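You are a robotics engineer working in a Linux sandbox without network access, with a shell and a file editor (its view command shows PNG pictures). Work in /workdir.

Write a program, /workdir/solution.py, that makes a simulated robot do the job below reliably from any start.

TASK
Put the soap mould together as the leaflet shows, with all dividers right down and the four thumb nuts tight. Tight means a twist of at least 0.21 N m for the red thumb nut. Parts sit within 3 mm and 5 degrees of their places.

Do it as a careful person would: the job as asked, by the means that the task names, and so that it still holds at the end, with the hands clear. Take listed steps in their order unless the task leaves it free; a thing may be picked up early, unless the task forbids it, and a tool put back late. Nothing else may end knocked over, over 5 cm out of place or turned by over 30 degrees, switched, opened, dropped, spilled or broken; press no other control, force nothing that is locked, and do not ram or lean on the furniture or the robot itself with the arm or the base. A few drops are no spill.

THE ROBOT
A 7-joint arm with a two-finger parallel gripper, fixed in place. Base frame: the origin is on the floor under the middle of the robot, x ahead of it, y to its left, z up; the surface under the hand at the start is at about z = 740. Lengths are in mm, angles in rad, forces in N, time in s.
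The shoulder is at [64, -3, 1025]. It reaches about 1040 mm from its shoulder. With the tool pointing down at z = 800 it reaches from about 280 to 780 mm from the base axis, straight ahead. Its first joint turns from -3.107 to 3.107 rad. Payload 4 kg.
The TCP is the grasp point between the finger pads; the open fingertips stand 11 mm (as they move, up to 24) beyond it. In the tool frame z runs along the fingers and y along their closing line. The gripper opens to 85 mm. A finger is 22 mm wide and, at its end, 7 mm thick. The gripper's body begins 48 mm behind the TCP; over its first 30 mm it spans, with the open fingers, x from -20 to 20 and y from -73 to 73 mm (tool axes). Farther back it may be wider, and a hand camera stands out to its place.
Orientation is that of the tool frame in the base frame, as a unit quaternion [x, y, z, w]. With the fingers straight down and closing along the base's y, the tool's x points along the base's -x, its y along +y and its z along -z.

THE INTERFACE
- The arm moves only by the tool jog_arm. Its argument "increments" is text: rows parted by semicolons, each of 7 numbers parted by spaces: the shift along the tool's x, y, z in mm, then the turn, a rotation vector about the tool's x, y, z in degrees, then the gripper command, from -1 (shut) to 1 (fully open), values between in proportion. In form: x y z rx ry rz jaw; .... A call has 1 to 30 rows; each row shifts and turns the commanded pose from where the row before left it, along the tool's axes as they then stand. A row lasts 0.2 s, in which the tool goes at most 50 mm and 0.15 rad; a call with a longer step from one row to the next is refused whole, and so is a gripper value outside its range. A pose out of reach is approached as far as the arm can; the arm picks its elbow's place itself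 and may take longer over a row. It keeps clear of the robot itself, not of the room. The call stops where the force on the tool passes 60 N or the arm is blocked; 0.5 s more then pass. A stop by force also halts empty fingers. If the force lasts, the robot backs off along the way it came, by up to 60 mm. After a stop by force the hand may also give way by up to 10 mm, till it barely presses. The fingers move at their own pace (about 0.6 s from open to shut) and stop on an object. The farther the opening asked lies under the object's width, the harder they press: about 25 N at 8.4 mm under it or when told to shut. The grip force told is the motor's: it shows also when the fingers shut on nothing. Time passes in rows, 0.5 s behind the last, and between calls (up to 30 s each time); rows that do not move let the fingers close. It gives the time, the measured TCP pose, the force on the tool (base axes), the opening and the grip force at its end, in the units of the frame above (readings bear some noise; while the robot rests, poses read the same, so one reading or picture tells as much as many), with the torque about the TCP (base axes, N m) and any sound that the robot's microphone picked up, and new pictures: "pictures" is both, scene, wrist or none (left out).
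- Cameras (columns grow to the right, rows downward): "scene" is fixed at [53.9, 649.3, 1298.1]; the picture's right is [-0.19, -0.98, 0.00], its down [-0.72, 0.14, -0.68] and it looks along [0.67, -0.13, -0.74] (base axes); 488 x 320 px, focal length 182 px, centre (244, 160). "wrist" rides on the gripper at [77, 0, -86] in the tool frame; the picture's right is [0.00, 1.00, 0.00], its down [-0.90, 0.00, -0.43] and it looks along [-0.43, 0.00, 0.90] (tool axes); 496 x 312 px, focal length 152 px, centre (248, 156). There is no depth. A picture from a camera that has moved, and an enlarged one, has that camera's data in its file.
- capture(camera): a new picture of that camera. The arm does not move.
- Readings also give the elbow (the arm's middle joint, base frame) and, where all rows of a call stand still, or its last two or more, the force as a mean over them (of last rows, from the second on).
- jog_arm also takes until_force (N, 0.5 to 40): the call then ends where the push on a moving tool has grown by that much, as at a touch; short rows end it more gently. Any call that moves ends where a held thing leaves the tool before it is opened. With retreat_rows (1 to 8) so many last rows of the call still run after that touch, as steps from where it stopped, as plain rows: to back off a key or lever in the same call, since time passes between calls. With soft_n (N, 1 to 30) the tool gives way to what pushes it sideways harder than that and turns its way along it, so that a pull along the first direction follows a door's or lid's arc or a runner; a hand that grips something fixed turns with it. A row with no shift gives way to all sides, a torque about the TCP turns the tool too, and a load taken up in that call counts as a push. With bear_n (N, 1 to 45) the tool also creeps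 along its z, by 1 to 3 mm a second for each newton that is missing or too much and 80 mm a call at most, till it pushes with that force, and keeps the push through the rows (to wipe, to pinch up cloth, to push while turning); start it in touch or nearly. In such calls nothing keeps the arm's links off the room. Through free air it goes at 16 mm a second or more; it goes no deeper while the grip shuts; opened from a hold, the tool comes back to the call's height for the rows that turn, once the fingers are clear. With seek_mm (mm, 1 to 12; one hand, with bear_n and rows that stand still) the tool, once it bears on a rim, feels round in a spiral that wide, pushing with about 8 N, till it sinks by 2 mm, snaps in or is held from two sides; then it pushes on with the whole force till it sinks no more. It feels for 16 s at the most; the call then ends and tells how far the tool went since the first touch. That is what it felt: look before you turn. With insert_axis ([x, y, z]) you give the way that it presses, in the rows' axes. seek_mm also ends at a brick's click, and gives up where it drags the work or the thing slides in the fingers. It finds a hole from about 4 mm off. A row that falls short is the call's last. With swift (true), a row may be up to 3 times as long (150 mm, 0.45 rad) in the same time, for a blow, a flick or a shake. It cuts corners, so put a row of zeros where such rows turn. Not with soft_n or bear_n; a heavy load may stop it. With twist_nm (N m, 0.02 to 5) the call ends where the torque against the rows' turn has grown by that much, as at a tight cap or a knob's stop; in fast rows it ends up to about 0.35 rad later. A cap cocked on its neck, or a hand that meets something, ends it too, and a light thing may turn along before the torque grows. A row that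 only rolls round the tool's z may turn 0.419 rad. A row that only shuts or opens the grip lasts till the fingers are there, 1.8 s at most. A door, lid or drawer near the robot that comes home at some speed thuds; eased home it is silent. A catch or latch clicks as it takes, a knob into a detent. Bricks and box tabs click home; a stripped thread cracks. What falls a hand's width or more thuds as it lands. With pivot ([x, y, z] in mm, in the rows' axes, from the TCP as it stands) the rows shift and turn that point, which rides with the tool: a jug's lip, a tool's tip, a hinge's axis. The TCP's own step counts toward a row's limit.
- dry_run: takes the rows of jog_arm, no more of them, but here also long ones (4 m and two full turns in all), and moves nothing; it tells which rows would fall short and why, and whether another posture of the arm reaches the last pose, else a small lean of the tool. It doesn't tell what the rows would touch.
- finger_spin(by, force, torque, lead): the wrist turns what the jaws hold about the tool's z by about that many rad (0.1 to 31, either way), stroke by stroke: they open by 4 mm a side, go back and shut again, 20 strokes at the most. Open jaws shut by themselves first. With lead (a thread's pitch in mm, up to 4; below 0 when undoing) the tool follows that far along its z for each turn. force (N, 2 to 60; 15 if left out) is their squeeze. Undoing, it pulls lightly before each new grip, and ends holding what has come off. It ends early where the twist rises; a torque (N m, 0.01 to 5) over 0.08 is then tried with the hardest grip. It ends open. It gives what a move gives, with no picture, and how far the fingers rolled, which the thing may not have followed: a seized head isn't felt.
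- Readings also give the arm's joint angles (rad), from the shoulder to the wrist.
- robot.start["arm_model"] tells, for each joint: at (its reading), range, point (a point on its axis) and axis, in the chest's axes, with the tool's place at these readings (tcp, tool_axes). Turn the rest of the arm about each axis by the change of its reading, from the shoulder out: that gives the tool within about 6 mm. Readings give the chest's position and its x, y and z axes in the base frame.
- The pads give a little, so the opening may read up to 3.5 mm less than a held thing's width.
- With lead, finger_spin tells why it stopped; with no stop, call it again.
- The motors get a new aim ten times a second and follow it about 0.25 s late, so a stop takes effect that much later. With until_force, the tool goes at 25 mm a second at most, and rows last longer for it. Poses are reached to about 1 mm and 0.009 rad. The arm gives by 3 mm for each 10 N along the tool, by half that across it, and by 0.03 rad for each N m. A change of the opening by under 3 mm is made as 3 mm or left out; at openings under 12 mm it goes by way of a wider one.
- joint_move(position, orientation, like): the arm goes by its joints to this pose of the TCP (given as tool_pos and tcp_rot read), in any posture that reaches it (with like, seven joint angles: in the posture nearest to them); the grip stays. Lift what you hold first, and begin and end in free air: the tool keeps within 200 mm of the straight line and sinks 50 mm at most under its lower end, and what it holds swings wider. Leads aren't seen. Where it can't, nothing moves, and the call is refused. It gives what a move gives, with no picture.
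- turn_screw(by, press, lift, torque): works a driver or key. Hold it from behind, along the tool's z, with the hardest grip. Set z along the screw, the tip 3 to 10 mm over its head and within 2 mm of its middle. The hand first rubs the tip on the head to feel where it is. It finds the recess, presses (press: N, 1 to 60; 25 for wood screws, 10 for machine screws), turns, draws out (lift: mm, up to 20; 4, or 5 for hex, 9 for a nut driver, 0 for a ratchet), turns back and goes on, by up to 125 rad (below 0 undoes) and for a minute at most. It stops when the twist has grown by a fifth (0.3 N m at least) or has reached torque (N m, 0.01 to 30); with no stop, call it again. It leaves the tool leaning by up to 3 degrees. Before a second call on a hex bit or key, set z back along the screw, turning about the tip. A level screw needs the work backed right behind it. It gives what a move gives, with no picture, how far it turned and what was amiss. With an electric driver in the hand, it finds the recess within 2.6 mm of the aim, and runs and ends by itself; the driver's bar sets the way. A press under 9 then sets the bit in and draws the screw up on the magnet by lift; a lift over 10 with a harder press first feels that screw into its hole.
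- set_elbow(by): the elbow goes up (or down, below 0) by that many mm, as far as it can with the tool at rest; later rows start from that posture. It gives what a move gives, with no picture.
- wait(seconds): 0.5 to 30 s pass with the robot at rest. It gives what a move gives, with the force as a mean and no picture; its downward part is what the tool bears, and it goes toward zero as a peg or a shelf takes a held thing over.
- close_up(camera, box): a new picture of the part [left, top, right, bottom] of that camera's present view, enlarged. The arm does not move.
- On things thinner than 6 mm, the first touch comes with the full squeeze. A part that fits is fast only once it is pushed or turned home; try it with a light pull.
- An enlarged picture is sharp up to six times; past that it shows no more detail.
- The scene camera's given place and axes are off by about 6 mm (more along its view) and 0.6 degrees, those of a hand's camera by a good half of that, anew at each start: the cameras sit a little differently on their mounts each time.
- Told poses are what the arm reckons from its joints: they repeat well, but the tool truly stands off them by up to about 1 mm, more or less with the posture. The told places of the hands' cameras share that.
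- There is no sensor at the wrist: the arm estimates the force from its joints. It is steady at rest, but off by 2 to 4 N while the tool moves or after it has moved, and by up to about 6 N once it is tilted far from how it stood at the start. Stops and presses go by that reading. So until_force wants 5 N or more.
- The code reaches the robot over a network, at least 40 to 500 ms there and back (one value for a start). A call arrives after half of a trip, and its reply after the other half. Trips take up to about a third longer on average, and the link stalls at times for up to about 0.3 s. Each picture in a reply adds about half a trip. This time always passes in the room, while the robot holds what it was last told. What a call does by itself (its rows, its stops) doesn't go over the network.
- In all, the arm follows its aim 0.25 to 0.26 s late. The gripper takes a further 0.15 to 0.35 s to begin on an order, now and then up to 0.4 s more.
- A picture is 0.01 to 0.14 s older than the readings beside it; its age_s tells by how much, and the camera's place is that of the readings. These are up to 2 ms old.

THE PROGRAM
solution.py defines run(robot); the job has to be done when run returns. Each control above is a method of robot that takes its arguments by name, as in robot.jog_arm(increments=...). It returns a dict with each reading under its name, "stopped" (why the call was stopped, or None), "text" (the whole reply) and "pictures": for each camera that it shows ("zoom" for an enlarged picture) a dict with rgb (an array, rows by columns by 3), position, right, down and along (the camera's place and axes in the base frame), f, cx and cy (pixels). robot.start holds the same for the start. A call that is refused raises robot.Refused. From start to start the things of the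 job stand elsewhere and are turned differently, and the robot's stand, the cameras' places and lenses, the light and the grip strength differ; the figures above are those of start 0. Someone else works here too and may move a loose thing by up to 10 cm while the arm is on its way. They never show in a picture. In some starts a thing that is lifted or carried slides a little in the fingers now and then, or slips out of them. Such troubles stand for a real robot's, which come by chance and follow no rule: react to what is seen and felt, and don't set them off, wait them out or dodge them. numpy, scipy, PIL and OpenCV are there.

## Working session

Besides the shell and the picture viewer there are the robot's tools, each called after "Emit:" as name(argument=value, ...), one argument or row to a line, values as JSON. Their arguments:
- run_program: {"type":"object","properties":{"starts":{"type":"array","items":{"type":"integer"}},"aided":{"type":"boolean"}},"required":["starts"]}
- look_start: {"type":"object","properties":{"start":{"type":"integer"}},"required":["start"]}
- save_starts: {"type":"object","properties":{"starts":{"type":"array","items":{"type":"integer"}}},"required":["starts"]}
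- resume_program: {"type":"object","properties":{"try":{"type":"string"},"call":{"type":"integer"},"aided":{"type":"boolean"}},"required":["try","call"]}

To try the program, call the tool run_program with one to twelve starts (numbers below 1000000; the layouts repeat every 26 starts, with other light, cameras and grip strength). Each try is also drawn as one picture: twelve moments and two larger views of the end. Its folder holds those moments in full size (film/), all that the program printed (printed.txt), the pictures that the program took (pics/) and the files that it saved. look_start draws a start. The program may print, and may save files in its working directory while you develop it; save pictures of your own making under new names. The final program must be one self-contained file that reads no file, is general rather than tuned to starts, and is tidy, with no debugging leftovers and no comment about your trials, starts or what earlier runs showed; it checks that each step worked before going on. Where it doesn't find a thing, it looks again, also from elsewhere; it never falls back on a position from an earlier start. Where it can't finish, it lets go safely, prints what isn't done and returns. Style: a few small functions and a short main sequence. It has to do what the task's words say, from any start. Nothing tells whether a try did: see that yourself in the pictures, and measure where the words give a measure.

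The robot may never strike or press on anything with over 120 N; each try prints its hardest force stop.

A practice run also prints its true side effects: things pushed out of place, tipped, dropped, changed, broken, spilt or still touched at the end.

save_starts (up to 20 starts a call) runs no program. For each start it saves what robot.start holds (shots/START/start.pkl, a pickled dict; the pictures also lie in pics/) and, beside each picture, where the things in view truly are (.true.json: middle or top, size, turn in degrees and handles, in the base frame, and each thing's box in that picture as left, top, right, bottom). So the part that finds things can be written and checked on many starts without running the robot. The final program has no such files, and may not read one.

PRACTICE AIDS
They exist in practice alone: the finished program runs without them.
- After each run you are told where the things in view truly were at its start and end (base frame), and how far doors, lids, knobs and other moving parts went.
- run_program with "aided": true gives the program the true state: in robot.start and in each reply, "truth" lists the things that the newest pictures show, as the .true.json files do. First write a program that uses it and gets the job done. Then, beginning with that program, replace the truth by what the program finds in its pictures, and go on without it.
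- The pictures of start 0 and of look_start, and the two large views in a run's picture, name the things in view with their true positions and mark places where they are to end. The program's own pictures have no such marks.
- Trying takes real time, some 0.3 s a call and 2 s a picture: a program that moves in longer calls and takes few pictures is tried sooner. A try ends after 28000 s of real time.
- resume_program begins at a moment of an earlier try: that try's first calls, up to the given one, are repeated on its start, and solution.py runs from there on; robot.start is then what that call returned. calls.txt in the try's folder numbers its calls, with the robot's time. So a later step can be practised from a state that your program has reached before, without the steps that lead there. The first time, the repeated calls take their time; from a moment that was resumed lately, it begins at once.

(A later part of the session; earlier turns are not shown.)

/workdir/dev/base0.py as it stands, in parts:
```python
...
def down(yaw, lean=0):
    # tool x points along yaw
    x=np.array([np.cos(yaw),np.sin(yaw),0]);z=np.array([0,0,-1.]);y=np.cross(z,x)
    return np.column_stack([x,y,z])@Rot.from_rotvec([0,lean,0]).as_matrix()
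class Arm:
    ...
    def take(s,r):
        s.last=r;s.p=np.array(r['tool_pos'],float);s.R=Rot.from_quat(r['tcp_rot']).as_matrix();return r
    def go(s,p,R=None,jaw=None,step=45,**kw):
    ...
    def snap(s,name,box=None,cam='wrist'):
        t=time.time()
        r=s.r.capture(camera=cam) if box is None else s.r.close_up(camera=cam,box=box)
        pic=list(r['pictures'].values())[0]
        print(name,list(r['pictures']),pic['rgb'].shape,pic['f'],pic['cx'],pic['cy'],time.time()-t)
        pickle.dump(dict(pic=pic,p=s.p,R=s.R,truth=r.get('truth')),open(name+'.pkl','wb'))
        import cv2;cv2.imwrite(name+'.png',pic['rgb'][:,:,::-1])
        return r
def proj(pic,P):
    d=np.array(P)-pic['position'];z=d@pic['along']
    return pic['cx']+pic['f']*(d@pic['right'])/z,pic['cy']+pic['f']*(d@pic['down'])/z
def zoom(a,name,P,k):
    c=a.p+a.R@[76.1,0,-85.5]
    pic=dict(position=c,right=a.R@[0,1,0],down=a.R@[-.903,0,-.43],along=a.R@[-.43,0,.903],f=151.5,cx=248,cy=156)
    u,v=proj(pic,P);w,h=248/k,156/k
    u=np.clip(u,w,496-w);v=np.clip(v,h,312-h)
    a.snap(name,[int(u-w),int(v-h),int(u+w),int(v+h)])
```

Emit:
run_program(
  starts=[6],
  aided=true,
)

```text
start 6: the program ran to its end; ended at 58 s after 62 calls; force stops 0; side effects: none; picture: runs/006_start6/film.png
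truly, at the start (base frame, mm): soap mould board middle [526.0, -85.0, 788.0], turned -85.0 degrees; long mould wall middle [685.0, 230.0, 765.0], turned -81.0 degrees; short mould wall middle [576.0, 220.0, 765.0], turned -79.0 degrees; long mould wall middle [529.0, 253.0, 765.0], turned -91.0 degrees; short mould wall middle [463.0, 193.0, 765.0], turned -118.0 degrees; white divider middle [499.0, -396.0, 772.0], turned -84.0 degrees; blue divider middle [423.0, -404.0, 772.0], turned -84.0 degrees; clamp bar middle [341.0, 246.0, 746.0], turned -111.0 degrees; white divider middle [537.0, -392.0, 772.0], turned -84.0 degrees; blue divider middle [461.0, -400.0, 772.0], turned -84.0 degrees; clamp bar middle [344.0, -315.0, 746.0], turned -90.0 degrees; red thumb nut middle [272.0, 36.0, 748.0], turned 75.0 degrees; red thumb nut middle [360.0, 52.0, 748.0], turned -96.0 degrees; red thumb nut middle [354.0, -169.0, 748.0], turned 89.0 degrees; red thumb nut middle [304.0, -180.0, 748.0], turned -25.0 degrees; soap mould leaflet middle [762.0, -216.0, 873.0], turned -88.0 degrees
truly, at the end (base frame, mm): soap mould board middle [526.0, -85.0, 788.0], turned -85.0 degrees; long mould wall middle [685.0, 230.0, 765.0], turned -81.0 degrees; short mould wall middle [576.0, 220.0, 765.0], turned -79.0 degrees; long mould wall middle [529.0, 253.0, 765.0], turned -91.0 degrees; short mould wall middle [463.0, 193.0, 765.0], turned -118.0 degrees; white divider middle [499.0, -396.0, 772.0], turned -84.0 degrees; blue divider middle [423.0, -404.0, 772.0], turned -84.0 degrees; clamp bar middle [341.0, 246.0, 746.0], turned -111.0 degrees; white divider middle [537.0, -392.0, 772.0], turned -84.0 degrees; blue divider middle [461.0, -400.0, 772.0], turned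 -84.0 degrees; clamp bar middle [344.0, -315.0, 746.0], turned -90.0 degrees; red thumb nut middle [272.0, 36.0, 748.0], turned 75.0 degrees; red thumb nut middle [360.0, 52.0, 748.0], turned -96.0 degrees; red thumb nut middle [354.0, -169.0, 748.0], turned 89.0 degrees; red thumb nut middle [304.0, -180.0, 748.0], turned -25.0 degrees; soap mould leaflet middle [762.0, -216.0, 873.0], turned -88.0 degrees
': 'short mould wall', 'centre': [463.0, 193.0, 765.0], 'size': [142.0, 12.0, 50.0], 'yaw': -118.0, 'tilt': 0, 'foot_top_z': [740.0, 790.0]}, {'name': 'white divider', 'centre': [499.0, -396.0, 772.0], 'size': [186.0, 4.0, 48.0], 'yaw': -84.0, 'tilt': 0, 'foot_top_z': [748.0, 796.0]}, {'name': 'blue divider', 'centre': [423.0, -404.0, 772.0], 'size': [142.0, 4.0, 48.0], 'yaw': -84.0, 'tilt': 0, 'foot_top_z': [748.0, 796.0]}, {'name': 'clamp bar', 'centre': [341.0, 246.0, 746.0], 'size': [184.0, 36.0, 12.0], 'yaw': -111.0, 'tilt': 0, 'foot_top_z': [740.0, 752.0]}, {'name': 'white divider', 'centre': [537.0, -392.0, 772.0], 'size': [186.0, 4.0, 48.0], 'yaw': -84.0, 'tilt': 0, 'foot_top_z': [748.0, 796.0]}, {'name': 'blue divider', 'centre': [461.0, -400.0, 772.0], 'size': [142.0, 4.0, 48.0], 'yaw': -84.0, 'tilt': 0, 'foot_top_z': [748.0, 796.0]}, {'name': 'clamp bar', 'centre': [344.0, -315.0, 746.0], 'size': [184.0, 36.0, 12.0], 'yaw': -90.0, 'tilt': 0, 'foot_top_z': [740.0, 752.0]}, {'name': 'red thumb nut', 'centre': [272.0, 36.0, 748.0], 'size': [28.0, 28.0, 16.0], 'yaw': 75.0, 'tilt': 0, 'foot_top_z': [740.0, 756.0]}, {'name': 'red thumb nut', 'centre': [360.0, 52.0, 748.0], 'size': [28.0, 28.0, 16.0], 'yaw': -96.0, 'tilt': 0, 'foot_top_z': [740.0, 756.0]}, {'name': 'red thumb nut', 'centre': [354.0, -169.0, 748.0], 'size': [28.0, 28.0, 16.0], 'yaw': 89.0, 'tilt':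 0, 'foot_top_z': [740.0, 756.0]}, {'name': 'red thumb nut', 'centre': [304.0, -180.0, 748.0], 'size': [28.0, 28.0, 16.0], 'yaw': -25.0, 'tilt': 0, 'foot_top_z': [740.0, 756.0]}, {'name': 'soap mould leaflet', 'centre': [762.0, -216.0, 873.0], 'size': [420.0, 193.0, 265.0], 'yaw': -88.0, 'tilt': 0, 'foot_top_z': [740.0, 1005.0]}], 'pictures': {}}
{'at': [0.15307, 0.37036, 0.80547, 1.47934, -0.26861, 1.40482, -2.47889], 'range': [[-3.05433, 3.05433], [-2.19911, 2.19911], [-3.05433, 3.05433], [0.03491, 2.53073], [-3.05433, 3.05433], [-2.04204, 2.04204], [-3.05433, 3.05433]], 'point': [[60.0, 0.0, -128.4], [60.8, -5.3, 0.0], [137.1, 0.0, 196.1], [215.9, 16.6, 390.6], [381.6, -104.8, 354.6], [464.0, -168.9, 337.1], [464.3, -168.8, 169.7]], 'axis': [[0.0, 0.0, 1.0], [-0.1525, 0.9883, 0.0], [-0.3578, -0.0552, -0.9322], [0.5588, 0.7872, -0.2611], [-0.7777, 0.6066, 0.1646], [0.6151, 0.7884, 0.0007], [-0.0009, -0.0001, 1.0]], 'slides': [False, False, False, False, False, False, False], 'tcp': [464.4, -168.7, 27.6], 'tool_axes': [[-1.0, -0.0002, -0.0009], [-0.0002, 1.0, 0.0001], [0.0009, 0.0001, -1.0]]}
```

```bash
cd /workdir; cut -c1-210 runs/006_start6/printed.txt | grep -v "zoom"| head -70
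```

```text
go [506. -85. 920.] err [-0.6  0.2 -0.9] [ 0.11  0.11 -0.  ] None [-0.5, 1.0, 0.9] 85.2 1.4 [0.29, 0.536, 0.721, 1.696, -0.394, 1.061, -2.583]
go [506. -85. 920.] err [ 0.2 -0.3  0.9] [0.   0.   0.03] None [1.3, -0.2, -0.1] 85.2 3.3 [0.536, 0.73, 1.23, 1.703, -0.724, 1.246, -3.061]
go [506. -85. 920.] err [-1.3 -0.8  0. ] [ -0.24  -0.08 -18.96] None [1.6, -0.7, 0.3] 85.2 5.1 [0.501, 1.401, 2.091, 1.712, -1.307, 2.047, -3.061]
go [506. -85. 920.] err [-2.5 -0.8  0. ] [ -0.32   0.13 -63.96] None [0.9, 0.2, -0.9] 85.2 6.0 [0.503, 1.401, 2.089, 1.716, -1.306, 2.047, -3.058]
go [506. -85. 920.] err [-3.5 -1.6 -0.3] [  -0.27    0.27 -108.48] None [2.8, 1.0, -0.5] 85.2 6.8 [0.501, 1.4, 2.091, 1.719, -1.304, 2.047, -3.063]
go [506. -85. 920.] err [-4.7 -2.  -0.2] [ 1.0000e-02  8.5000e-01 -1.5314e+02] None [1.6, 1.1, 0.6] 85.2 7.8 [0.499, 1.396, 2.087, 1.724, -1.302, 2.047, -3.061]
go [506. -85. 920.] err [-0.1 -0.3 -0.3] [-0.08  0.08 -0.16] None [1.6, 0.9, 0.6] 85.2 12.6 [0.593, 0.876, 1.452, 1.705, -0.883, 1.395, -0.562]
go [506. -85. 920.] err [ 0.2  0.  -0.1] [ 0.26 -0.02  0.23] None [2.0, -1.8, 1.0] 85.2 14.5 [0.607, 0.993, 1.606, 1.709, -0.995, 1.522, -1.262]
go [ 506.  -85. 1000.] err [-0.3  0.5  0.6] [0.   0.   0.08] None [1.6, -1.7, 0.0] 85.2 15.6 [0.613, 0.894, 1.689, 1.557, -0.892, 1.672, -1.335]
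go [ 506.  -85. 1000.] err [ 0.8 -0.6 -0.7] [-0.32 -0.16 -0.4 ] None [0.6, -0.1, 0.9] 85.2 17.5 [0.6, 0.773, 1.513, 1.55, -0.77, 1.55, -0.649]
go [ 506.  -85. 1000.] err [-0.6  0.2  1. ] [-0.11  0.11  0.  ] None [-0.6, 0.6, 0.6] 85.2 20.6 [0.506, 0.548, 1.121, 1.557, -0.501, 1.353, 0.667]
go [ 506.  -85. 1000.] err [ 0.   0.1 -0.6] [-0.16  0.    0.16] None [1.6, -1.4, 0.6] 85.2 23.7 [0.298, 0.436, 0.731, 1.552, -0.302, 1.265, 2.044]
go [ 506.  -85. 1000.] err [ 0.1 -0.5  0.8] [ 0.11 -0.   -0.11] None [1.6, -0.4, -0.9] 85.2 27.1 [-0.635, 0.471, -0.682, 1.508, 0.307, 1.271, 3.058]
go [426. -85. 940.] err [-0.6  1.3 -0.2] [ 0.23 -0.11 -0.11] None [1.6, -0.2, 1.0] 85.2 28.4 [-0.955, 0.469, -1.018, 1.876, 0.463, 1.052, 2.892]
go [506.  -5. 940.] err [1.2 0.5 0.5] [-0.34  0.11  0.46] None [2.4, 0.0, 0.5] 85.2 29.7 [-0.599, 0.609, -0.927, 1.641, 0.517, 1.159, 2.679]
go [ 506. -165.  940.] err [-0.1 -1.4 -0.2] [-0.23  0.   -0.11] None [2.4, 1.1, 1.3] 85.2 31.2 [-0.958, 0.731, -1.058, 1.539, 0.654, 1.26, 2.95]
go [556. -85. 940.] err [ 0.4 -0.1 -0.8] [ 0.11  0.23 -0.11] None [1.4, 1.4, 0.5] 85.2 32.5 [-0.705, 0.77, -1.007, 1.436, 0.658, 1.299, 2.793]
go [446. -85. 940.] err [-0.6  1.1  0.4] [ 0.36 -0.4   0.04] None [0.8, 0.2, 1.0] 85.2 33.9 [-1.389, 0.562, -1.513, 2.194, 0.984, 0.691, 2.429]
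go [526. -85. 940.] err [ 0.2  0.  -0.7] [-0.52  0.19 -0.43] None [2.5, 1.6, 0.6] 85.2 35.8 [-0.632, 0.962, -1.124, 1.208, 0.721, 1.721, 2.761]
fine moves
go [526. -85. 900.] err [0.3 0.1 0.5] [ 0.57  0.11 -0.11] None [2.1, -0.5, 0.3] 85.2 37.1 [-0.815, 0.86, -1.183, 1.609, 0.84, 1.26, 2.616]
zero [ 0.1 -0.2  0.4] [0.0, 1.0, -0.004, -0.002] [2.3, 0.1, -0.2]
zero [ 0.1 -0.2  0.3] [0.0, 1.0, -0.004, -0.002] [2.4, 0.0, -0.2]
zero [ 0.1 -0.2  0.4] [0.0, 1.0, -0.004, -0.002] [2.3, 0.0, -0.1]
go [526. -85. 900.] err [ 0.1 -0.3  0.4] [ 0.  0. -0.] None [0.7, 0.4, 0.7] 85.2 40.1 [-0.826, 0.864, -1.187, 1.611, 0.836, 1.257, 2.621]
go [526. -85. 900.] err [ 0.  -0.2 -0.6] [ 0.  0. -0.] None [1.8, -1.4, 2.4] 85.2 40.9 [-0.824, 0.864, -1.187, 1.611, 0.838, 1.253, 2.62]
go [526. -85. 900.] err [ 0.1 -0.3  0.6] [ 0.  0. -0.] None [0.7, -0.2, 2.1] 85.2 41.7 [-0.826, 0.862, -1.187, 1.611, 0.836, 1.257, 2.621]
go [526. -85. 900.] err [ 0.5  0.8 -0.3] [ 0.11 -0.   -0.  ] None [0.0, -0.5, 2.3] 85.2 42.4 [-0.822, 0.864, -1.185, 1.611, 0.836, 1.255, 2.62]
step [0.3, 0, 0] [ 0.  -0.1  0.1] [0.0, 1.0, 0.0, 0.0] [0.1, -0.4, 2.5]
step [0, 0.3, 0] [0. 0. 0.] [0.0, 1.0, 0.0, 0.0] [0.1, -0.3, 2.2]
step [0, 0, 0.3] [0. 0. 0.] [0.0, 1.0, 0.0, 0.0] [0.1, -0.4, 2.4]
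step [0.3, 0, 0] [0. 0. 0.] [0.0, 1.0, 0.0, 0.0] [0.1, -0.5, 2.3]
step [1, 0, 0] [ 0.9 -0.4 -0.2] [0.0, 1.0, 0.0, 0.0] [0.7, -0.3, 1.5]
step [-1, 0, 0] [-0.7  0.3 -0.3] [0.0, 1.0, -0.001, 0.0] [1.1, 0.4, 0.8]
step [0, 0, -1] [-0.1 -0.1 -0.7] [0.0, 1.0, 0.0, 0.0] [1.7, -0.6, 0.5]
step [0, 0, -5] [-0.2  0.2 -5.3] [0.0, 1.0, 0.0, 0.0] [1.1, 1.2, 2.3]
step [0, 0, -5] [-0.1 -0.1 -4.9] [0.0, 1.0, 0.0, 0.0] [0.5, -0.5, 0.2]
step+rest [30, 0, 0] [29.8 -0.3  0.1] [0.0, 1.0, 0.0, 0.002] [1.4, 0.4, 0.8]
step+rest [-30, 0, 0] [-29.9   0.3   0.1] [0.0, 1.0, 0.0, 0.002] [-0.7, -0.7, 0.4]
step+rest [0, 30, 0] [-0.1 30.2  0.5] [0.0, 1.0, 0.0, 0.002] [-0.6, 0.1, 1.6]
step+rest [0, -30, 0] [  0.2 -30.5   0.1] [0.0, 1.0, 0.0, 0.002] [4.3, 1.0, 2.0]
[  0.2 -30.5   0.1] time_s: 57.4
tool_pos: [526.3, -84.7, 889.2]
tcp_rot: [0.0, 1.0, 0.0, 0.002]
force: [4.3, 1.0, 2.1]
mean force: [4.36, 1.04, 2.07]
ft_torque: [-0.17, 0.76, 0.01]
grip_width: 85.2
gripper_force: 0.1
joint angles: [-0.822, 0.878, -1.178, 1.628, 0.855, 1.23, 2.606]
elbow: [271.0, -241.0, 1297.9]
chest position: [0.1, 0.1, 1024.9]
chest axes: [[1.0, 0.0, 0.0], [0.0, 1.0, 0.0], [0.0, 0.0, 1.0]]
would fall short: row 1 (row 1: joint 7 at its end (1 is at the shoulder); short by 68.0 mm and 0.0 rad; no clear posture reaches the last pose from here; it does with the tool turned by [0.0, -0.524, 0.0] rad 
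{'stopped': None, 'text': 'every row is in reach', 'every row is in reach': '', 'truth': [{'name': 'soap mould board', 'centre': [526.0, -85.0, 788.0], 'size': [280.0, 200.0, 96.0], 'yaw': -85.0, 'tilt': 0, 'fo
{'at': [0.15307, 0.37036, 0.80547, 1.47934, -0.26861, 1.40482, -2.47889], 'range': [[-3.05433, 3.05433], [-2.19911, 2.19911], [-3.05433, 3.05433], [0.03491, 2.53073], [-3.05433, 3.05433], [-2.04204, 2.04204], [
```

```bash
cd /workdir; cat > dev/fit0.py <<'E'
import numpy as np,cv2,pickle,glob,sys
from scipy.spatial.transform import Rotation as Rot
from scipy.optimize import least_squares
from scipy.ndimage import map_coordinates
def load(f):
    d=pickle.load(open(f,'rb'));p=d['pic']
    return dict(img=p['rgb'].astype(np.float32),C=np.array(p['position']),R=np.array([p['right'],p['down'],p['along']]),f=p['f'],c=np.array([p['cx'],p['cy']]),p=d['p'],Rt=d['R'])
def project(v,P,cal):
    q=(P-v['C'])@v['R'].T
    q=(q-cal[:3])@Rot.from_rotvec(cal[3:6]).as_matrix()
    n=q[:,:2]/q[:,2:]
    n=n*(1+cal[6]+cal[7]*(n**2).sum(1,keepdims=True))
    return n*v['f']+v['c']
def rect(L,W,z,step=5):
    P=[];T=[]
    for s in(1,-1):
        for t in np.arange(-.45,.46,.03):
            P+= [[t*L,s*W/2,z],[s*L/2,t*W,z]];T+=[[1,0,0],[0,1,0]]
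    return np.array(P),np.array(T,float)
def model(x):
    P1,T1=rect(x[4],x[5],0);P2,T2=rect(x[6],x[7],x[8])
    R=Rot.from_rotvec([0,0,x[3]]).as_matrix()
    return np.vstack([P1,P2])@R.T+x[:3],np.vstack([T1,T2])@R.T
def measure(v,uv,n,rad):
    s=np.arange(-rad-2,rad+2.01,.25)
    q=uv[:,None]+n[:,None]*s[None,:,None]
    pr=np.stack([map_coordinates(v['img'][...,k],[q[...,1]-.5,q[...,0]-.5],order=1,mode='nearest') for k in range(3)],-1)
    g=np.linalg.norm(pr[:,4:]-pr[:,:-4],axis=2);s=s[2:-2]
    i=np.argmax(g*np.exp(-.5*(s/rad)**2),1);top=g[np.arange(len(g)),i]
    w=np.clip(g-.5*top[:,None],0,None)*(abs(s[None]-s[i][:,None])<2.5)
    ok=(top>8)&(pr.sum(2).min(1)>150)&(uv>3).all(1)&(uv<[493,309]).all(1)
    return (w*s).sum(1)/(w.sum(1)+1e-9),ok
if __name__=='__main__':
  V=[load(f) for f in sorted(glob.glob('runs/006_start6/c*.pkl'))]
  x=np.array([526,-85,756,np.radians(-85),178,134,280,200,0.]);cal=np.zeros(8)
  for it,rad in enumerate((12,8,5,3,2,2,2)):
    P,T=model(x);M=[]
    for v in V:
        uv=project(v,P,cal);t=project(v,P+T*.1,cal)-uv;t/=np.linalg.norm(t,axis=1,keepdims=True);n=t[:,::-1]*[1,-1]
        d,ok=measure(v,uv,n,rad);M.append((uv+n*d[:,None],n,ok))
    def res(z):
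        P,T=model(z[:9]);c=z[9:].copy()
        if it<6:c[6:]=0
        return np.concatenate([((project(v,P,c)-m)*n).sum(1)[ok] for v,(m,n,ok) in zip(V,M)])
    r=least_squares(res,np.r_[x,cal],loss='cauchy',f_scale=max(.3,rad/4),x_scale='jac');x,cal=r.x[:9],r.x[9:]
    print(np.round(x,2),np.degrees(x[3]).round(2),cal[:3].round(2),np.degrees(cal[3:6]).round(2),cal[6:].round(4),np.median(abs(r.fun)).round(3))
  for v,(m,n,ok) in zip(V,M):
    def res(z):
        y=x.copy();y[:4]+=z;P,T=model(y);return ((project(v,P,cal)-m)*n).sum(1)[ok]
    r=least_squares(res,np.zeros(4),loss='cauchy',f_scale=.3,x_scale='jac')
    print(v['p'],r.x[:3].round(2),np.degrees(r.x[3]).round(3),np.median(abs(r.fun)).round(3),ok.sum(), (v['Rt'].T@(v['C']-v['p'])).round(1),(v['R']@v['Rt'])[2].round(3))
E
python3 dev/fit0.py
```

```text
[526.14 -84.85 758.11  -1.48 179.74 134.77 281.1  201.02  -2.15] -84.57 [ 0.53 -1.17 -3.22] [ 0.23 -0.22 -0.28] [0. 0.] 0.202
[526.12 -84.84 758.74  -1.48 179.73 134.78 280.63 200.66  -1.69] -84.59 [ 0.52 -1.18 -3.8 ] [ 0.17 -0.22 -0.28] [0. 0.] 0.178
[526.1  -84.83 759.28  -1.48 179.72 134.78 280.28 200.36  -1.35] -84.57 [ 0.5  -1.13 -4.29] [ 0.14 -0.21 -0.28] [0. 0.] 0.168
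[526.09 -84.81 759.36  -1.48 179.69 134.75 280.13 200.23  -1.26] -84.56 [ 0.46 -1.16 -4.32] [ 0.13 -0.2  -0.3 ] [0. 0.] 0.165
[526.09 -84.8  759.37  -1.48 179.67 134.73 280.11 200.2   -1.26] -84.53 [ 0.42 -1.19 -4.3 ] [ 0.12 -0.19 -0.32] [0. 0.] 0.161
[526.09 -84.8  759.37  -1.48 179.67 134.73 280.1  200.2   -1.26] -84.53 [ 0.42 -1.19 -4.3 ] [ 0.12 -0.19 -0.32] [0. 0.] 0.161
[526.09 -84.8  759.41  -1.48 179.57 134.66 280.08 200.13  -1.25] -84.53 [ 0.4  -1.33 -3.44] [ 0.1  -0.18 -0.32] [-0.0022 -0.0026] 0.159
[505.4 -84.8 919.1] [-0.08  0.03 -0.04] -0.022 0.077 240 [ 76.3   0.  -85.4] [-0.431  0.002  0.902]
[506.2 -85.3 920.9] [ 0.19 -0.06 -0.02] -0.076 0.068 229 [ 76.2  -0.  -85.8] [-0.43   0.001  0.903]
[504.7 -85.8 920. ] [0.12 0.19 0.16] -0.002 0.088 206 [ 75.9  -0.5 -86. ] [-0.429  0.002  0.903]
[503.5 -85.8 920. ] [ 0.27 -0.09  0.05] -0.009 0.093 197 [ 76.1  -0.1 -85.7] [-0.429  0.001  0.903]
[502.5 -86.6 919.7] [0.22 0.11 0.06] 0.018 0.081 207 [ 76.2  -0.1 -85.9] [-0.429  0.001  0.903]
[501.3 -87.  919.8] [ 0.25 -0.09  0.23] -0.005 0.083 199 [ 76.   -0.2 -86.1] [-0.428  0.     0.904]
[505.9 -85.3 919.7] [0.17 0.14 0.27] -0.012 0.097 202 [ 75.9  -0.4 -86. ] [-0.43   0.     0.903]
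[506.2 -85.  919.9] [0.11 0.28 0.21] 0.026 0.082 232 [ 76.2  -0.4 -85.7] [-0.431  0.003  0.902]
[ 505.7  -84.5 1000.6] [-0.01  0.08  0.26] 0.002 0.072 237 [ 76.   -0.6 -85.9] [-0.43   0.001  0.903]
[506.8 -85.6 999.3] [-0.1   0.24  0.17] -0.023 0.1 211 [ 76.1  -0.2 -85.9] [-0.431 -0.001  0.902]
[ 505.4  -84.8 1001. ] [-0.17  0.04 -0.11] 0.021 0.11 221 [ 75.9  -0.1 -85.5] [-0.43  -0.001  0.903]
[506.  -84.9 999.4] [-0.02  0.11 -0.27] 0.047 0.108 237 [ 76.2  -0.3 -85.7] [-0.429  0.002  0.903]
[ 506.1  -85.5 1000.8] [-0.11  0.19  0.08] -0.007 0.084 246 [ 76.    0.1 -85.8] [-0.431  0.001  0.903]
[425.4 -83.7 939.8] [ 0.09 -0.22 -0.07] -0.012 0.101 226 [ 75.8  -0.7 -86. ] [-0.43   0.002  0.903]
[507.2  -4.5 940.5] [-0.05 -0.35 -0.38] 0.035 0.088 243 [ 76.4  -1.  -85.6] [-0.43   0.003  0.903]
[ 505.9 -166.4  939.8] [-0.63 -0.45  0.24] 0.008 0.097 244 [ 76.3  -0.5 -85.6] [-0.429  0.     0.903]
[556.4 -85.1 939.2] [-0.06 -0.    0.09] 0.044 0.093 248 [ 76.1   0.2 -86. ] [-0.431  0.002  0.902]
[445.4 -83.9 940.4] [-0.02 -0.31 -0.33] 0.019 0.098 247 [ 76.2  -0.7 -85.9] [-0.429  0.002  0.903]
[526.2 -85.  939.3] [-0.31 -0.22 -0.01] 0.027 0.096 231 [ 76.3   0.2 -85.7] [-0.431 -0.001  0.902]
```

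```bash
cd /workdir; cat dev/base0.py > solution.py; cat >> solution.py <<'E'
def at(c,yaw,x,y,z):
    a=np.radians(yaw);return np.array([c[0]+x*np.cos(a)-y*np.sin(a),c[1]+x*np.sin(a)+y*np.cos(a),z])
def over(a,name,P,h,k,yaw=180,off=(0,0)):
    R=down(np.radians(yaw))
    a.go(np.array(P)+[off[0],off[1],h]-R@[76,0,-86],R)
    zoom(a,name,P,k)
def run(robot):
    a=Arm(robot)
    W=(529,253)
    over(a,'w0',at(W,-91,105,0,790),150,5)
    over(a,'w1',at(W,-91,0,0,790),150,5)
    over(a,'w2',at(W,-91,-105,0,790),150,5)
    over(a,'w3',at(W,-91,105,0,780),130,5,off=(-70,0))
    S=(576,220)
    over(a,'s0',at(S,-79,45,0,790),150,5)
    over(a,'s1',at(S,-79,-45,0,790),150,5)
    a.go([520,100,950])
    B=(526,-85)
    over(a,'p0',at(B,-85,-115,-76,826),110,6,off=(-90,0))
    over(a,'p1',at(B,-85,-115,-76,760),190,6,off=(-100,0))
    over(a,'p2',at(B,-85,-90,-67,760),190,6,off=(-100,0))
    a.go([520,-100,950])
    D=(499,-396)
    over(a,'d0',at(D,-84,60,0,796),150,4)
    over(a,'d1',at(D,-84,-60,0,796),150,4)
    over(a,'d2',at((423,-404),-84,-40,0,770),130,4,off=(-100,0))
    over(a,'b0',at((344,-315),-90,-70,0,752),170,6)
    over(a,'n0',[354,-169,756],160,6)
    a.go([450,-85,950],down(np.pi))
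    for j in (1,0,-.5,-.9,-1):
        a.go(a.p,a.R,jaw=j);a.snap('g%d'%(j*10+10))
    a.go([500,-85,900],down(np.pi/2*2.6),jaw=1)
    for j in (1,-.2,-.9):
        a.go(a.p,a.R,jaw=j)
        pic=robot.start['pictures']['scene'];u,v=proj(pic,a.p+[0,0,50])
        a.snap('h%d'%(j*10+10),[int(u-45),int(v-30),int(u+45),int(v+30)],'scene')
E
```

```text
(no output)
```

Emit:
run_program(
  starts=[6],
)

```text
start 6: the program ran to its end; ended at 42 s after 48 calls; force stops 0; side effects: none; picture: runs/007_start6/film.png
truly, at the start (base frame, mm): soap mould board middle [526.0, -85.0, 788.0], turned -85.0 degrees; long mould wall middle [685.0, 230.0, 765.0], turned -81.0 degrees; short mould wall middle [576.0, 220.0, 765.0], turned -79.0 degrees; long mould wall middle [529.0, 253.0, 765.0], turned -91.0 degrees; short mould wall middle [463.0, 193.0, 765.0], turned -118.0 degrees; white divider middle [499.0, -396.0, 772.0], turned -84.0 degrees; blue divider middle [423.0, -404.0, 772.0], turned -84.0 degrees; clamp bar middle [341.0, 246.0, 746.0], turned -111.0 degrees; white divider middle [537.0, -392.0, 772.0], turned -84.0 degrees; blue divider middle [461.0, -400.0, 772.0], turned -84.0 degrees; clamp bar middle [344.0, -315.0, 746.0], turned -90.0 degrees; red thumb nut middle [272.0, 36.0, 748.0], turned 75.0 degrees; red thumb nut middle [360.0, 52.0, 748.0], turned -96.0 degrees; red thumb nut middle [354.0, -169.0, 748.0], turned 89.0 degrees; red thumb nut middle [304.0, -180.0, 748.0], turned -25.0 degrees; soap mould leaflet middle [762.0, -216.0, 873.0], turned -88.0 degrees
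truly, at the end (base frame, mm): soap mould board middle [526.0, -85.0, 788.0], turned -85.0 degrees; long mould wall middle [685.0, 230.0, 765.0], turned -81.0 degrees; short mould wall middle [576.0, 220.0, 765.0], turned -79.0 degrees; long mould wall middle [529.0, 253.0, 765.0], turned -91.0 degrees; short mould wall middle [463.0, 193.0, 765.0], turned -118.0 degrees; white divider middle [499.0, -396.0, 772.0], turned -84.0 degrees; blue divider middle [423.0, -404.0, 772.0], turned -84.0 degrees; clamp bar middle [341.0, 246.0, 746.0], turned -111.0 degrees; white divider middle [537.0, -392.0, 772.0], turned -84.0 degrees; blue divider middle [461.0, -400.0, 772.0], turned -84.0 degrees; clamp bar middle [344.0, -315.0, 746.0], turned -90.0 degrees; red thumb nut middle [272.0, 36.0, 748.0], turned 75.0 degrees; red thumb nut middle [360.0, 52.0, 748.0], turned -96.0 degrees; red thumb nut middle [354.0, -169.0, 748.0], turned 89.0 degrees; red thumb nut middle [304.0, -180.0, 748.0], turned -25.0 degrees; soap mould leaflet middle [762.0, -216.0, 873.0], turned -88.0 degrees
[2.4, 0.7, -0.5] 85.2 25.6 [-0.122, 1.169, 1.431, 1.676, -1.176, 1.401, -1.407]
d2 ['zoom'] (312, 496, 3) 606.1 252.0 32.0 0.29225945472717285
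go [ 420. -245.  836.] err [-0.6  1.  -0.2] [ 0.23 -0.    0.11] None [0.2, -1.0, 0.4] 85.2 26.9 [0.202, 1.11, 1.525, 1.881, -1.141, 1.389, -1.513]
b0 ['zoom'] (312, 496, 3) 905.5 257.0 586.3 0.28388166427612305
go [ 430. -169.  830.] err [ 0.4 -0.3  0.1] [0.   0.   0.11] None [0.3, -1.3, 0.0] 85.2 28.2 [0.401, 1.115, 1.553, 1.976, -1.152, 1.382, -1.613]
n0 ['zoom'] (312, 496, 3) 905.5 251.0 592.2 0.2534976005554199
go [450. -85. 950.] err [-0.4 -0.3  1.2] [ 0.23 -0.11 -0.  ] None [2.4, -0.4, 0.4] 85.2 29.7 [0.682, 0.967, 1.789, 1.834, -0.934, 1.592, -1.913]
go [449.6 -85.3 951.2] err [ 0.  -0.4 -0.4] [-0.23  0.11  0.  ] None [1.6, -0.4, 0.5] 85.2 30.4 [0.677, 0.965, 1.785, 1.834, -0.934, 1.592, -1.913]
g20 ['wrist'] (312, 496, 3) 151.5 248.0 156.0 0.28054046630859375
go [449.6 -85.7 950.8] err [0. 0. 0.] [0. 0. 0.] None [1.6, -0.5, 0.7] 42.4 31.9 [0.677, 0.965, 1.785, 1.834, -0.934, 1.592, -1.913]
g10 ['wrist'] (312, 496, 3) 151.5 248.0 156.0 0.27597784996032715
go [449.6 -85.7 950.8] err [-0.1  0.   0. ] [0. 0. 0.] None [1.7, -0.4, 0.5] 21.6 33.2 [0.677, 0.965, 1.785, 1.834, -0.934, 1.592, -1.913]
g5 ['wrist'] (312, 496, 3) 151.5 248.0 156.0 0.2756624221801758
go [449.5 -85.7 950.8] err [0.1 0.  0. ] [0. 0. 0.] None [1.6, -0.4, 0.6] 3.2 34.5 [0.677, 0.965, 1.785, 1.834, -0.934, 1.592, -1.913]
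g1 ['wrist'] (312, 496, 3) 151.5 248.0 156.0 0.28531312942504883
go [449.6 -85.7 950.8] err [-0.1  0.   0. ] [0. 0. 0.] None [1.7, -0.6, 0.6] 0.0 35.9 [0.677, 0.965, 1.785, 1.834, -0.934, 1.592, -1.913]
g0 ['wrist'] (312, 496, 3) 151.5 248.0 156.0 0.32085609436035156
go [500. -85. 900.] err [ 0.3  0.6 -0.6] [ 0.   -0.26 -0.41] None [-0.5, 0.0, 1.3] 85.2 38.1 [0.597, 0.93, 1.48, 1.758, -0.953, 1.391, -1.121]
go [500.3 -84.4 899.4] err [0.  0.1 0.2] [ 0.15 -0.05  0.15] None [-0.6, 0.0, 1.3] 85.2 38.9 [0.599, 0.93, 1.482, 1.759, -0.953, 1.389, -1.122]
h20 ['zoom'] (320, 488, 3) 1064.0 -428.0 234.7 0.3115122318267822
go [500.3 -84.3 899.6] err [-0.1  0.   0. ] [-0.15  0.05  0.  ] None [-0.4, -0.1, 1.2] 34.0 40.3 [0.599, 0.93, 1.482, 1.759, -0.953, 1.389, -1.122]
h8 ['zoom'] (320, 488, 3) 1064.0 -428.0 234.7 0.2743544578552246
go [500.2 -84.3 899.6] err [0.1 0.  0. ] [ 0.15 -0.05 -0.  ] None [-0.4, 0.0, 1.4] 4.0 41.6 [0.599, 0.93, 1.482, 1.759, -0.953, 1.389, -1.122]
h1 ['zoom'] (320, 488, 3) 1064.0 -428.0 234.7 0.2908632755279541
```

```bash
cd /workdir; cat > dev/rectify0.py <<'E'
import sys;sys.path.insert(0,'dev')
from fit0 import *
cal=np.array([.42,-1.19,-3.9,*np.radians([.12,-.19,-.32]),0,0])
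def ortho(f,c,yaw,x0,z,hw=25,hh=15,s=10):
    v=load('runs/007_start6/'+f+'.pkl');a=np.radians(yaw)
    X,Y=np.meshgrid(x0+(np.arange(2*hw*s)+.5)/s-hw,hh-(np.arange(2*hh*s)+.5)/s)
    P=np.c_[(c[0]+X*np.cos(a)-Y*np.sin(a)).ravel(),(c[1]+X*np.sin(a)+Y*np.cos(a)).ravel(),np.full(X.size,z)]
    uv=(project(v,P,cal)-.5).astype(np.float32).reshape(*X.shape,2)
    im=cv2.remap(v['img'],uv[...,0],uv[...,1],cv2.INTER_CUBIC).clip(0,255).astype(np.uint8)[:,:,::-1].copy()
    for i in range(-hw,hw+1):
        cv2.line(im,((i+hw)*s,0),((i+hw)*s,12 if (i+x0)%5==0 else 5),(0,255,0))
        if (i+x0)%10==0:cv2.putText(im,str(i+x0),((i+hw)*s-10,25),0,.4,(0,255,0))
    for i in range(-hh,hh+1): cv2.line(im,(0,(i+hh)*s),(12 if i%5==0 else 5,(i+hh)*s),(0,255,0))
    return im
if __name__=='__main__':
  g=lambda n:cv2.resize(cv2.imread('runs/007_start6/'+n+'.png'),(500,300))
  T=[ortho('w0',(529,253),-91,108,790),ortho('w1',(529,253),-91,20,790),ortho('w2',(529,253),-91,-108,790),
   ortho('s0',(576,220),-79,48,790),ortho('s1',(576,220),-79,-40,790),g('w3'),
   ortho('d0',(499,-396),-84,45,796),ortho('b0',(344,-315),-90,-70,752,hh=15),ortho('n0',(354,-169),0,0,756),
   g('p0'),g('p1'),g('p2'),g('d2'),g('g1'),g('h8')]
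  cv2.imwrite('v1.png',np.vstack([np.hstack(T[i:i+3]) for i in range(0,15,3)]))
E
python3 dev/rectify0.py
```

```text
(no output)
```

View /workdir/v1.png

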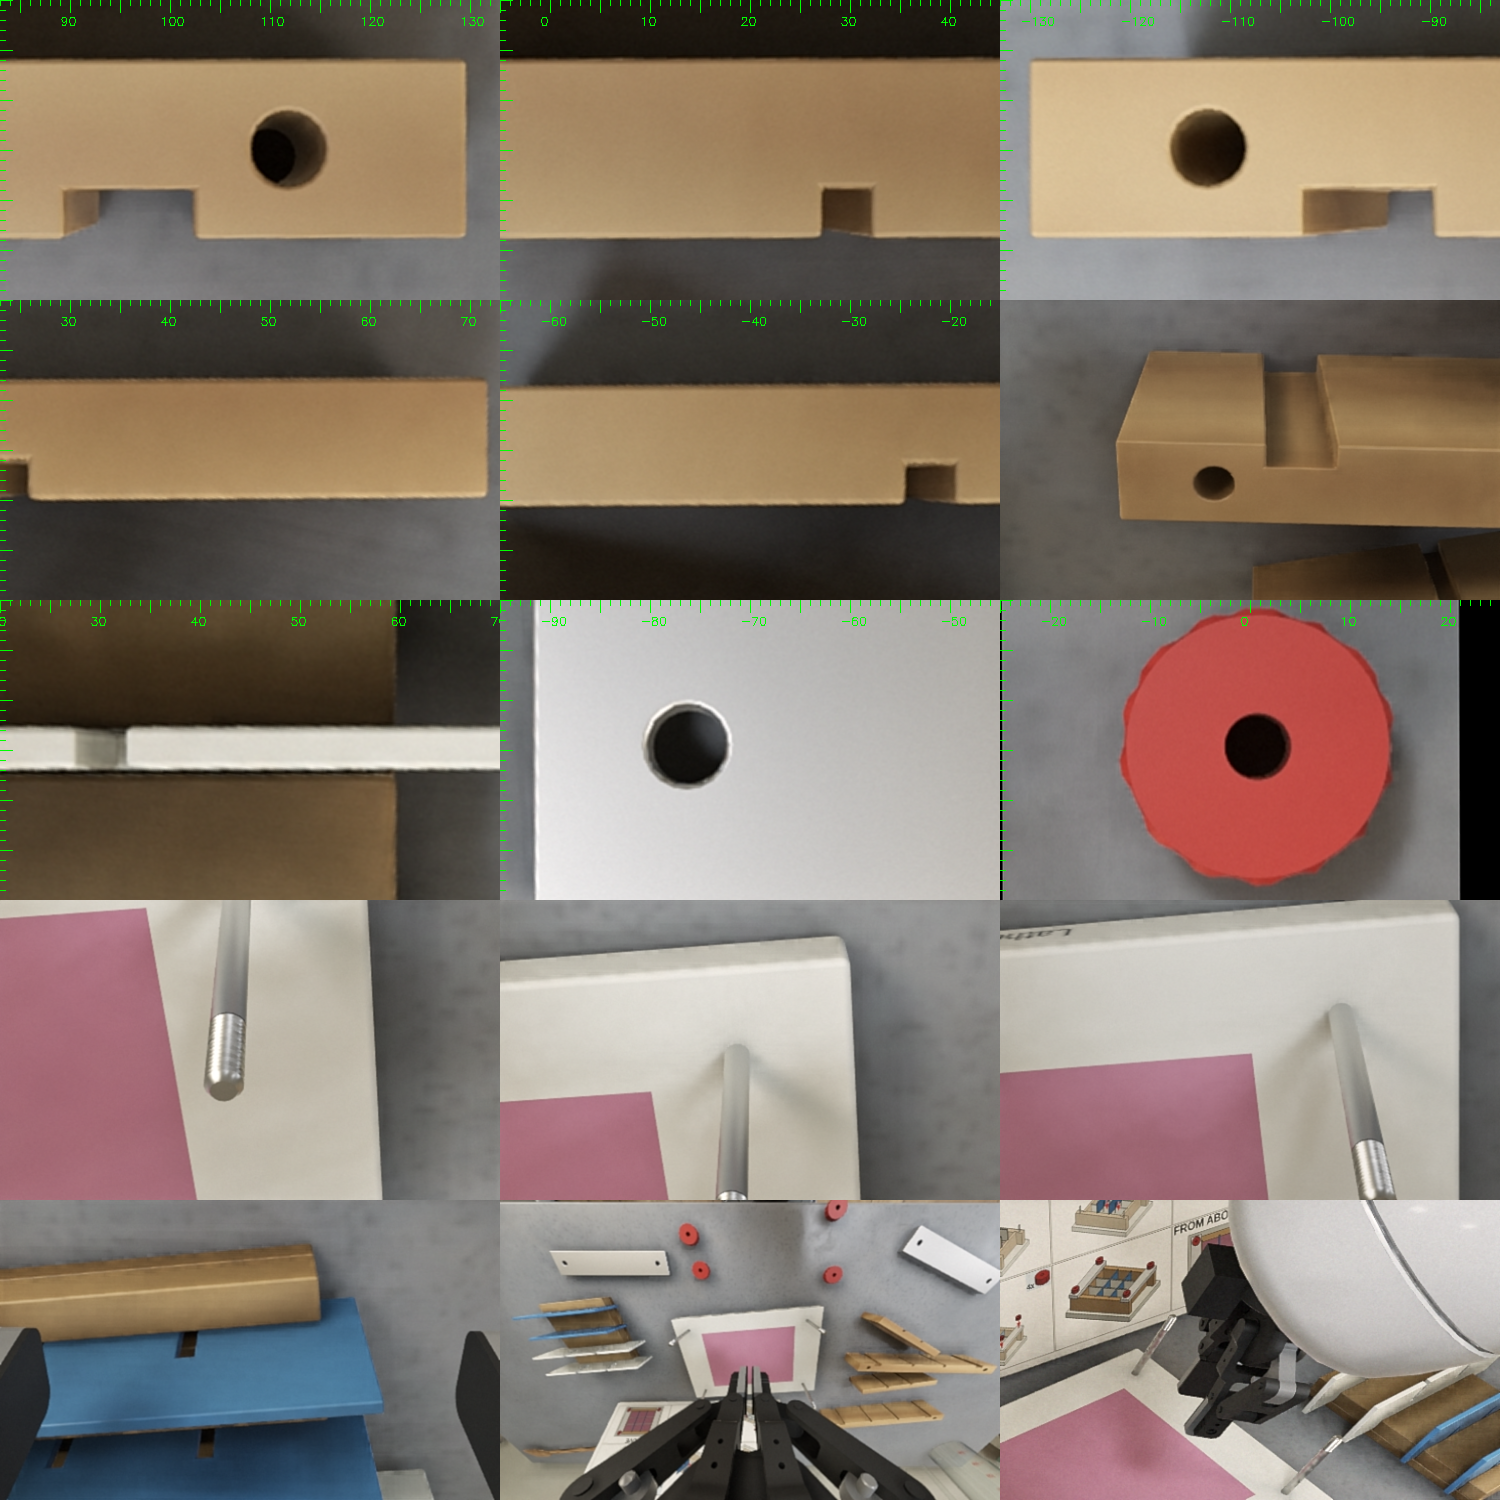

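```bash
cd /workdir; cat dev/base0.py > solution.py; cat >> solution.py <<'E'
def run(robot):
    a=Arm(robot)
    R=down(np.pi)
    a.go([526,-85,900.],R)
    rng=np.random.default_rng(0);log=[]
    def step(tag,D,**kw):
        r=a.take(robot.jog_arm(increments=';'.join('%.3f %.3f %.3f 0 0 0 1'%tuple(R.T@d) for d in D),**kw))
        log.append((tag,np.sum(D,0),a.p.copy(),r['tcp_rot'],r['joint angles'],r['force'],r['time_s']))
    Z=np.zeros(3)
    step('0',[Z])
    for i in range(30): step('small',[rng.normal(0,.5,3)])
    for i in range(20): step('mid',[rng.normal(0,3,3)])
    for i in range(15):
        step('big',[rng.normal(0,10,3).clip(-20,20)*[1,1,.5]]);step('rest',[Z])
    for i in range(20): step('z',[np.array([0,0,-2.*(-1)**(i//5)])]*2)
    for i in range(10): step('zu',[np.array([0,0,-2.*(-1)**(i//5)])]*2,until_force=8)
    for i in range(20):
        d=rng.normal(0,.5,3)
        step('hop',[np.array([0,0,5.])+d,Z,np.array([0,0,-2.]),np.array([0,0,-2.]),np.array([0,0,-1.])])
    pickle.dump(log,open('log.pkl','wb'))
E
```

```text
(no output)
```

Emit:
run_program(
  starts=[6],
)

```text
start 6: the program ran to its end; ended at 124 s after 132 calls; force stops 0; side effects: none; picture: runs/008_start6/film.png
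truly, at the start (base frame, mm): soap mould board middle [526.0, -85.0, 788.0], turned -85.0 degrees; long mould wall middle [685.0, 230.0, 765.0], turned -81.0 degrees; short mould wall middle [576.0, 220.0, 765.0], turned -79.0 degrees; long mould wall middle [529.0, 253.0, 765.0], turned -91.0 degrees; short mould wall middle [463.0, 193.0, 765.0], turned -118.0 degrees; white divider middle [499.0, -396.0, 772.0], turned -84.0 degrees; blue divider middle [423.0, -404.0, 772.0], turned -84.0 degrees; clamp bar middle [341.0, 246.0, 746.0], turned -111.0 degrees; white divider middle [537.0, -392.0, 772.0], turned -84.0 degrees; blue divider middle [461.0, -400.0, 772.0], turned -84.0 degrees; clamp bar middle [344.0, -315.0, 746.0], turned -90.0 degrees; red thumb nut middle [272.0, 36.0, 748.0], turned 75.0 degrees; red thumb nut middle [360.0, 52.0, 748.0], turned -96.0 degrees; red thumb nut middle [354.0, -169.0, 748.0], turned 89.0 degrees; red thumb nut middle [304.0, -180.0, 748.0], turned -25.0 degrees; soap mould leaflet middle [762.0, -216.0, 873.0], turned -88.0 degrees
truly, at the end (base frame, mm): soap mould board middle [526.0, -85.0, 788.0], turned -85.0 degrees; long mould wall middle [685.0, 230.0, 765.0], turned -81.0 degrees; short mould wall middle [576.0, 220.0, 765.0], turned -79.0 degrees; long mould wall middle [529.0, 253.0, 765.0], turned -91.0 degrees; short mould wall middle [463.0, 193.0, 765.0], turned -118.0 degrees; white divider middle [499.0, -396.0, 772.0], turned -84.0 degrees; blue divider middle [423.0, -404.0, 772.0], turned -84.0 degrees; clamp bar middle [341.0, 246.0, 746.0], turned -111.0 degrees; white divider middle [537.0, -392.0, 772.0], turned -84.0 degrees; blue divider middle [461.0, -400.0, 772.0], turned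 -84.0 degrees; clamp bar middle [344.0, -315.0, 746.0], turned -90.0 degrees; red thumb nut middle [272.0, 36.0, 748.0], turned 75.0 degrees; red thumb nut middle [360.0, 52.0, 748.0], turned -96.0 degrees; red thumb nut middle [354.0, -169.0, 748.0], turned 89.0 degrees; red thumb nut middle [304.0, -180.0, 748.0], turned -25.0 degrees; soap mould leaflet middle [762.0, -216.0, 873.0], turned -88.0 degrees
go [526. -85. 900.] err [-0.4 -0.4 -0.4] [ 0.11  0.11 -0.  ] None [0.2, 0.2, 0.2] 85.2 1.6 [0.265, 0.602, 0.702, 1.655, -0.435, 1.047, -2.569]
```

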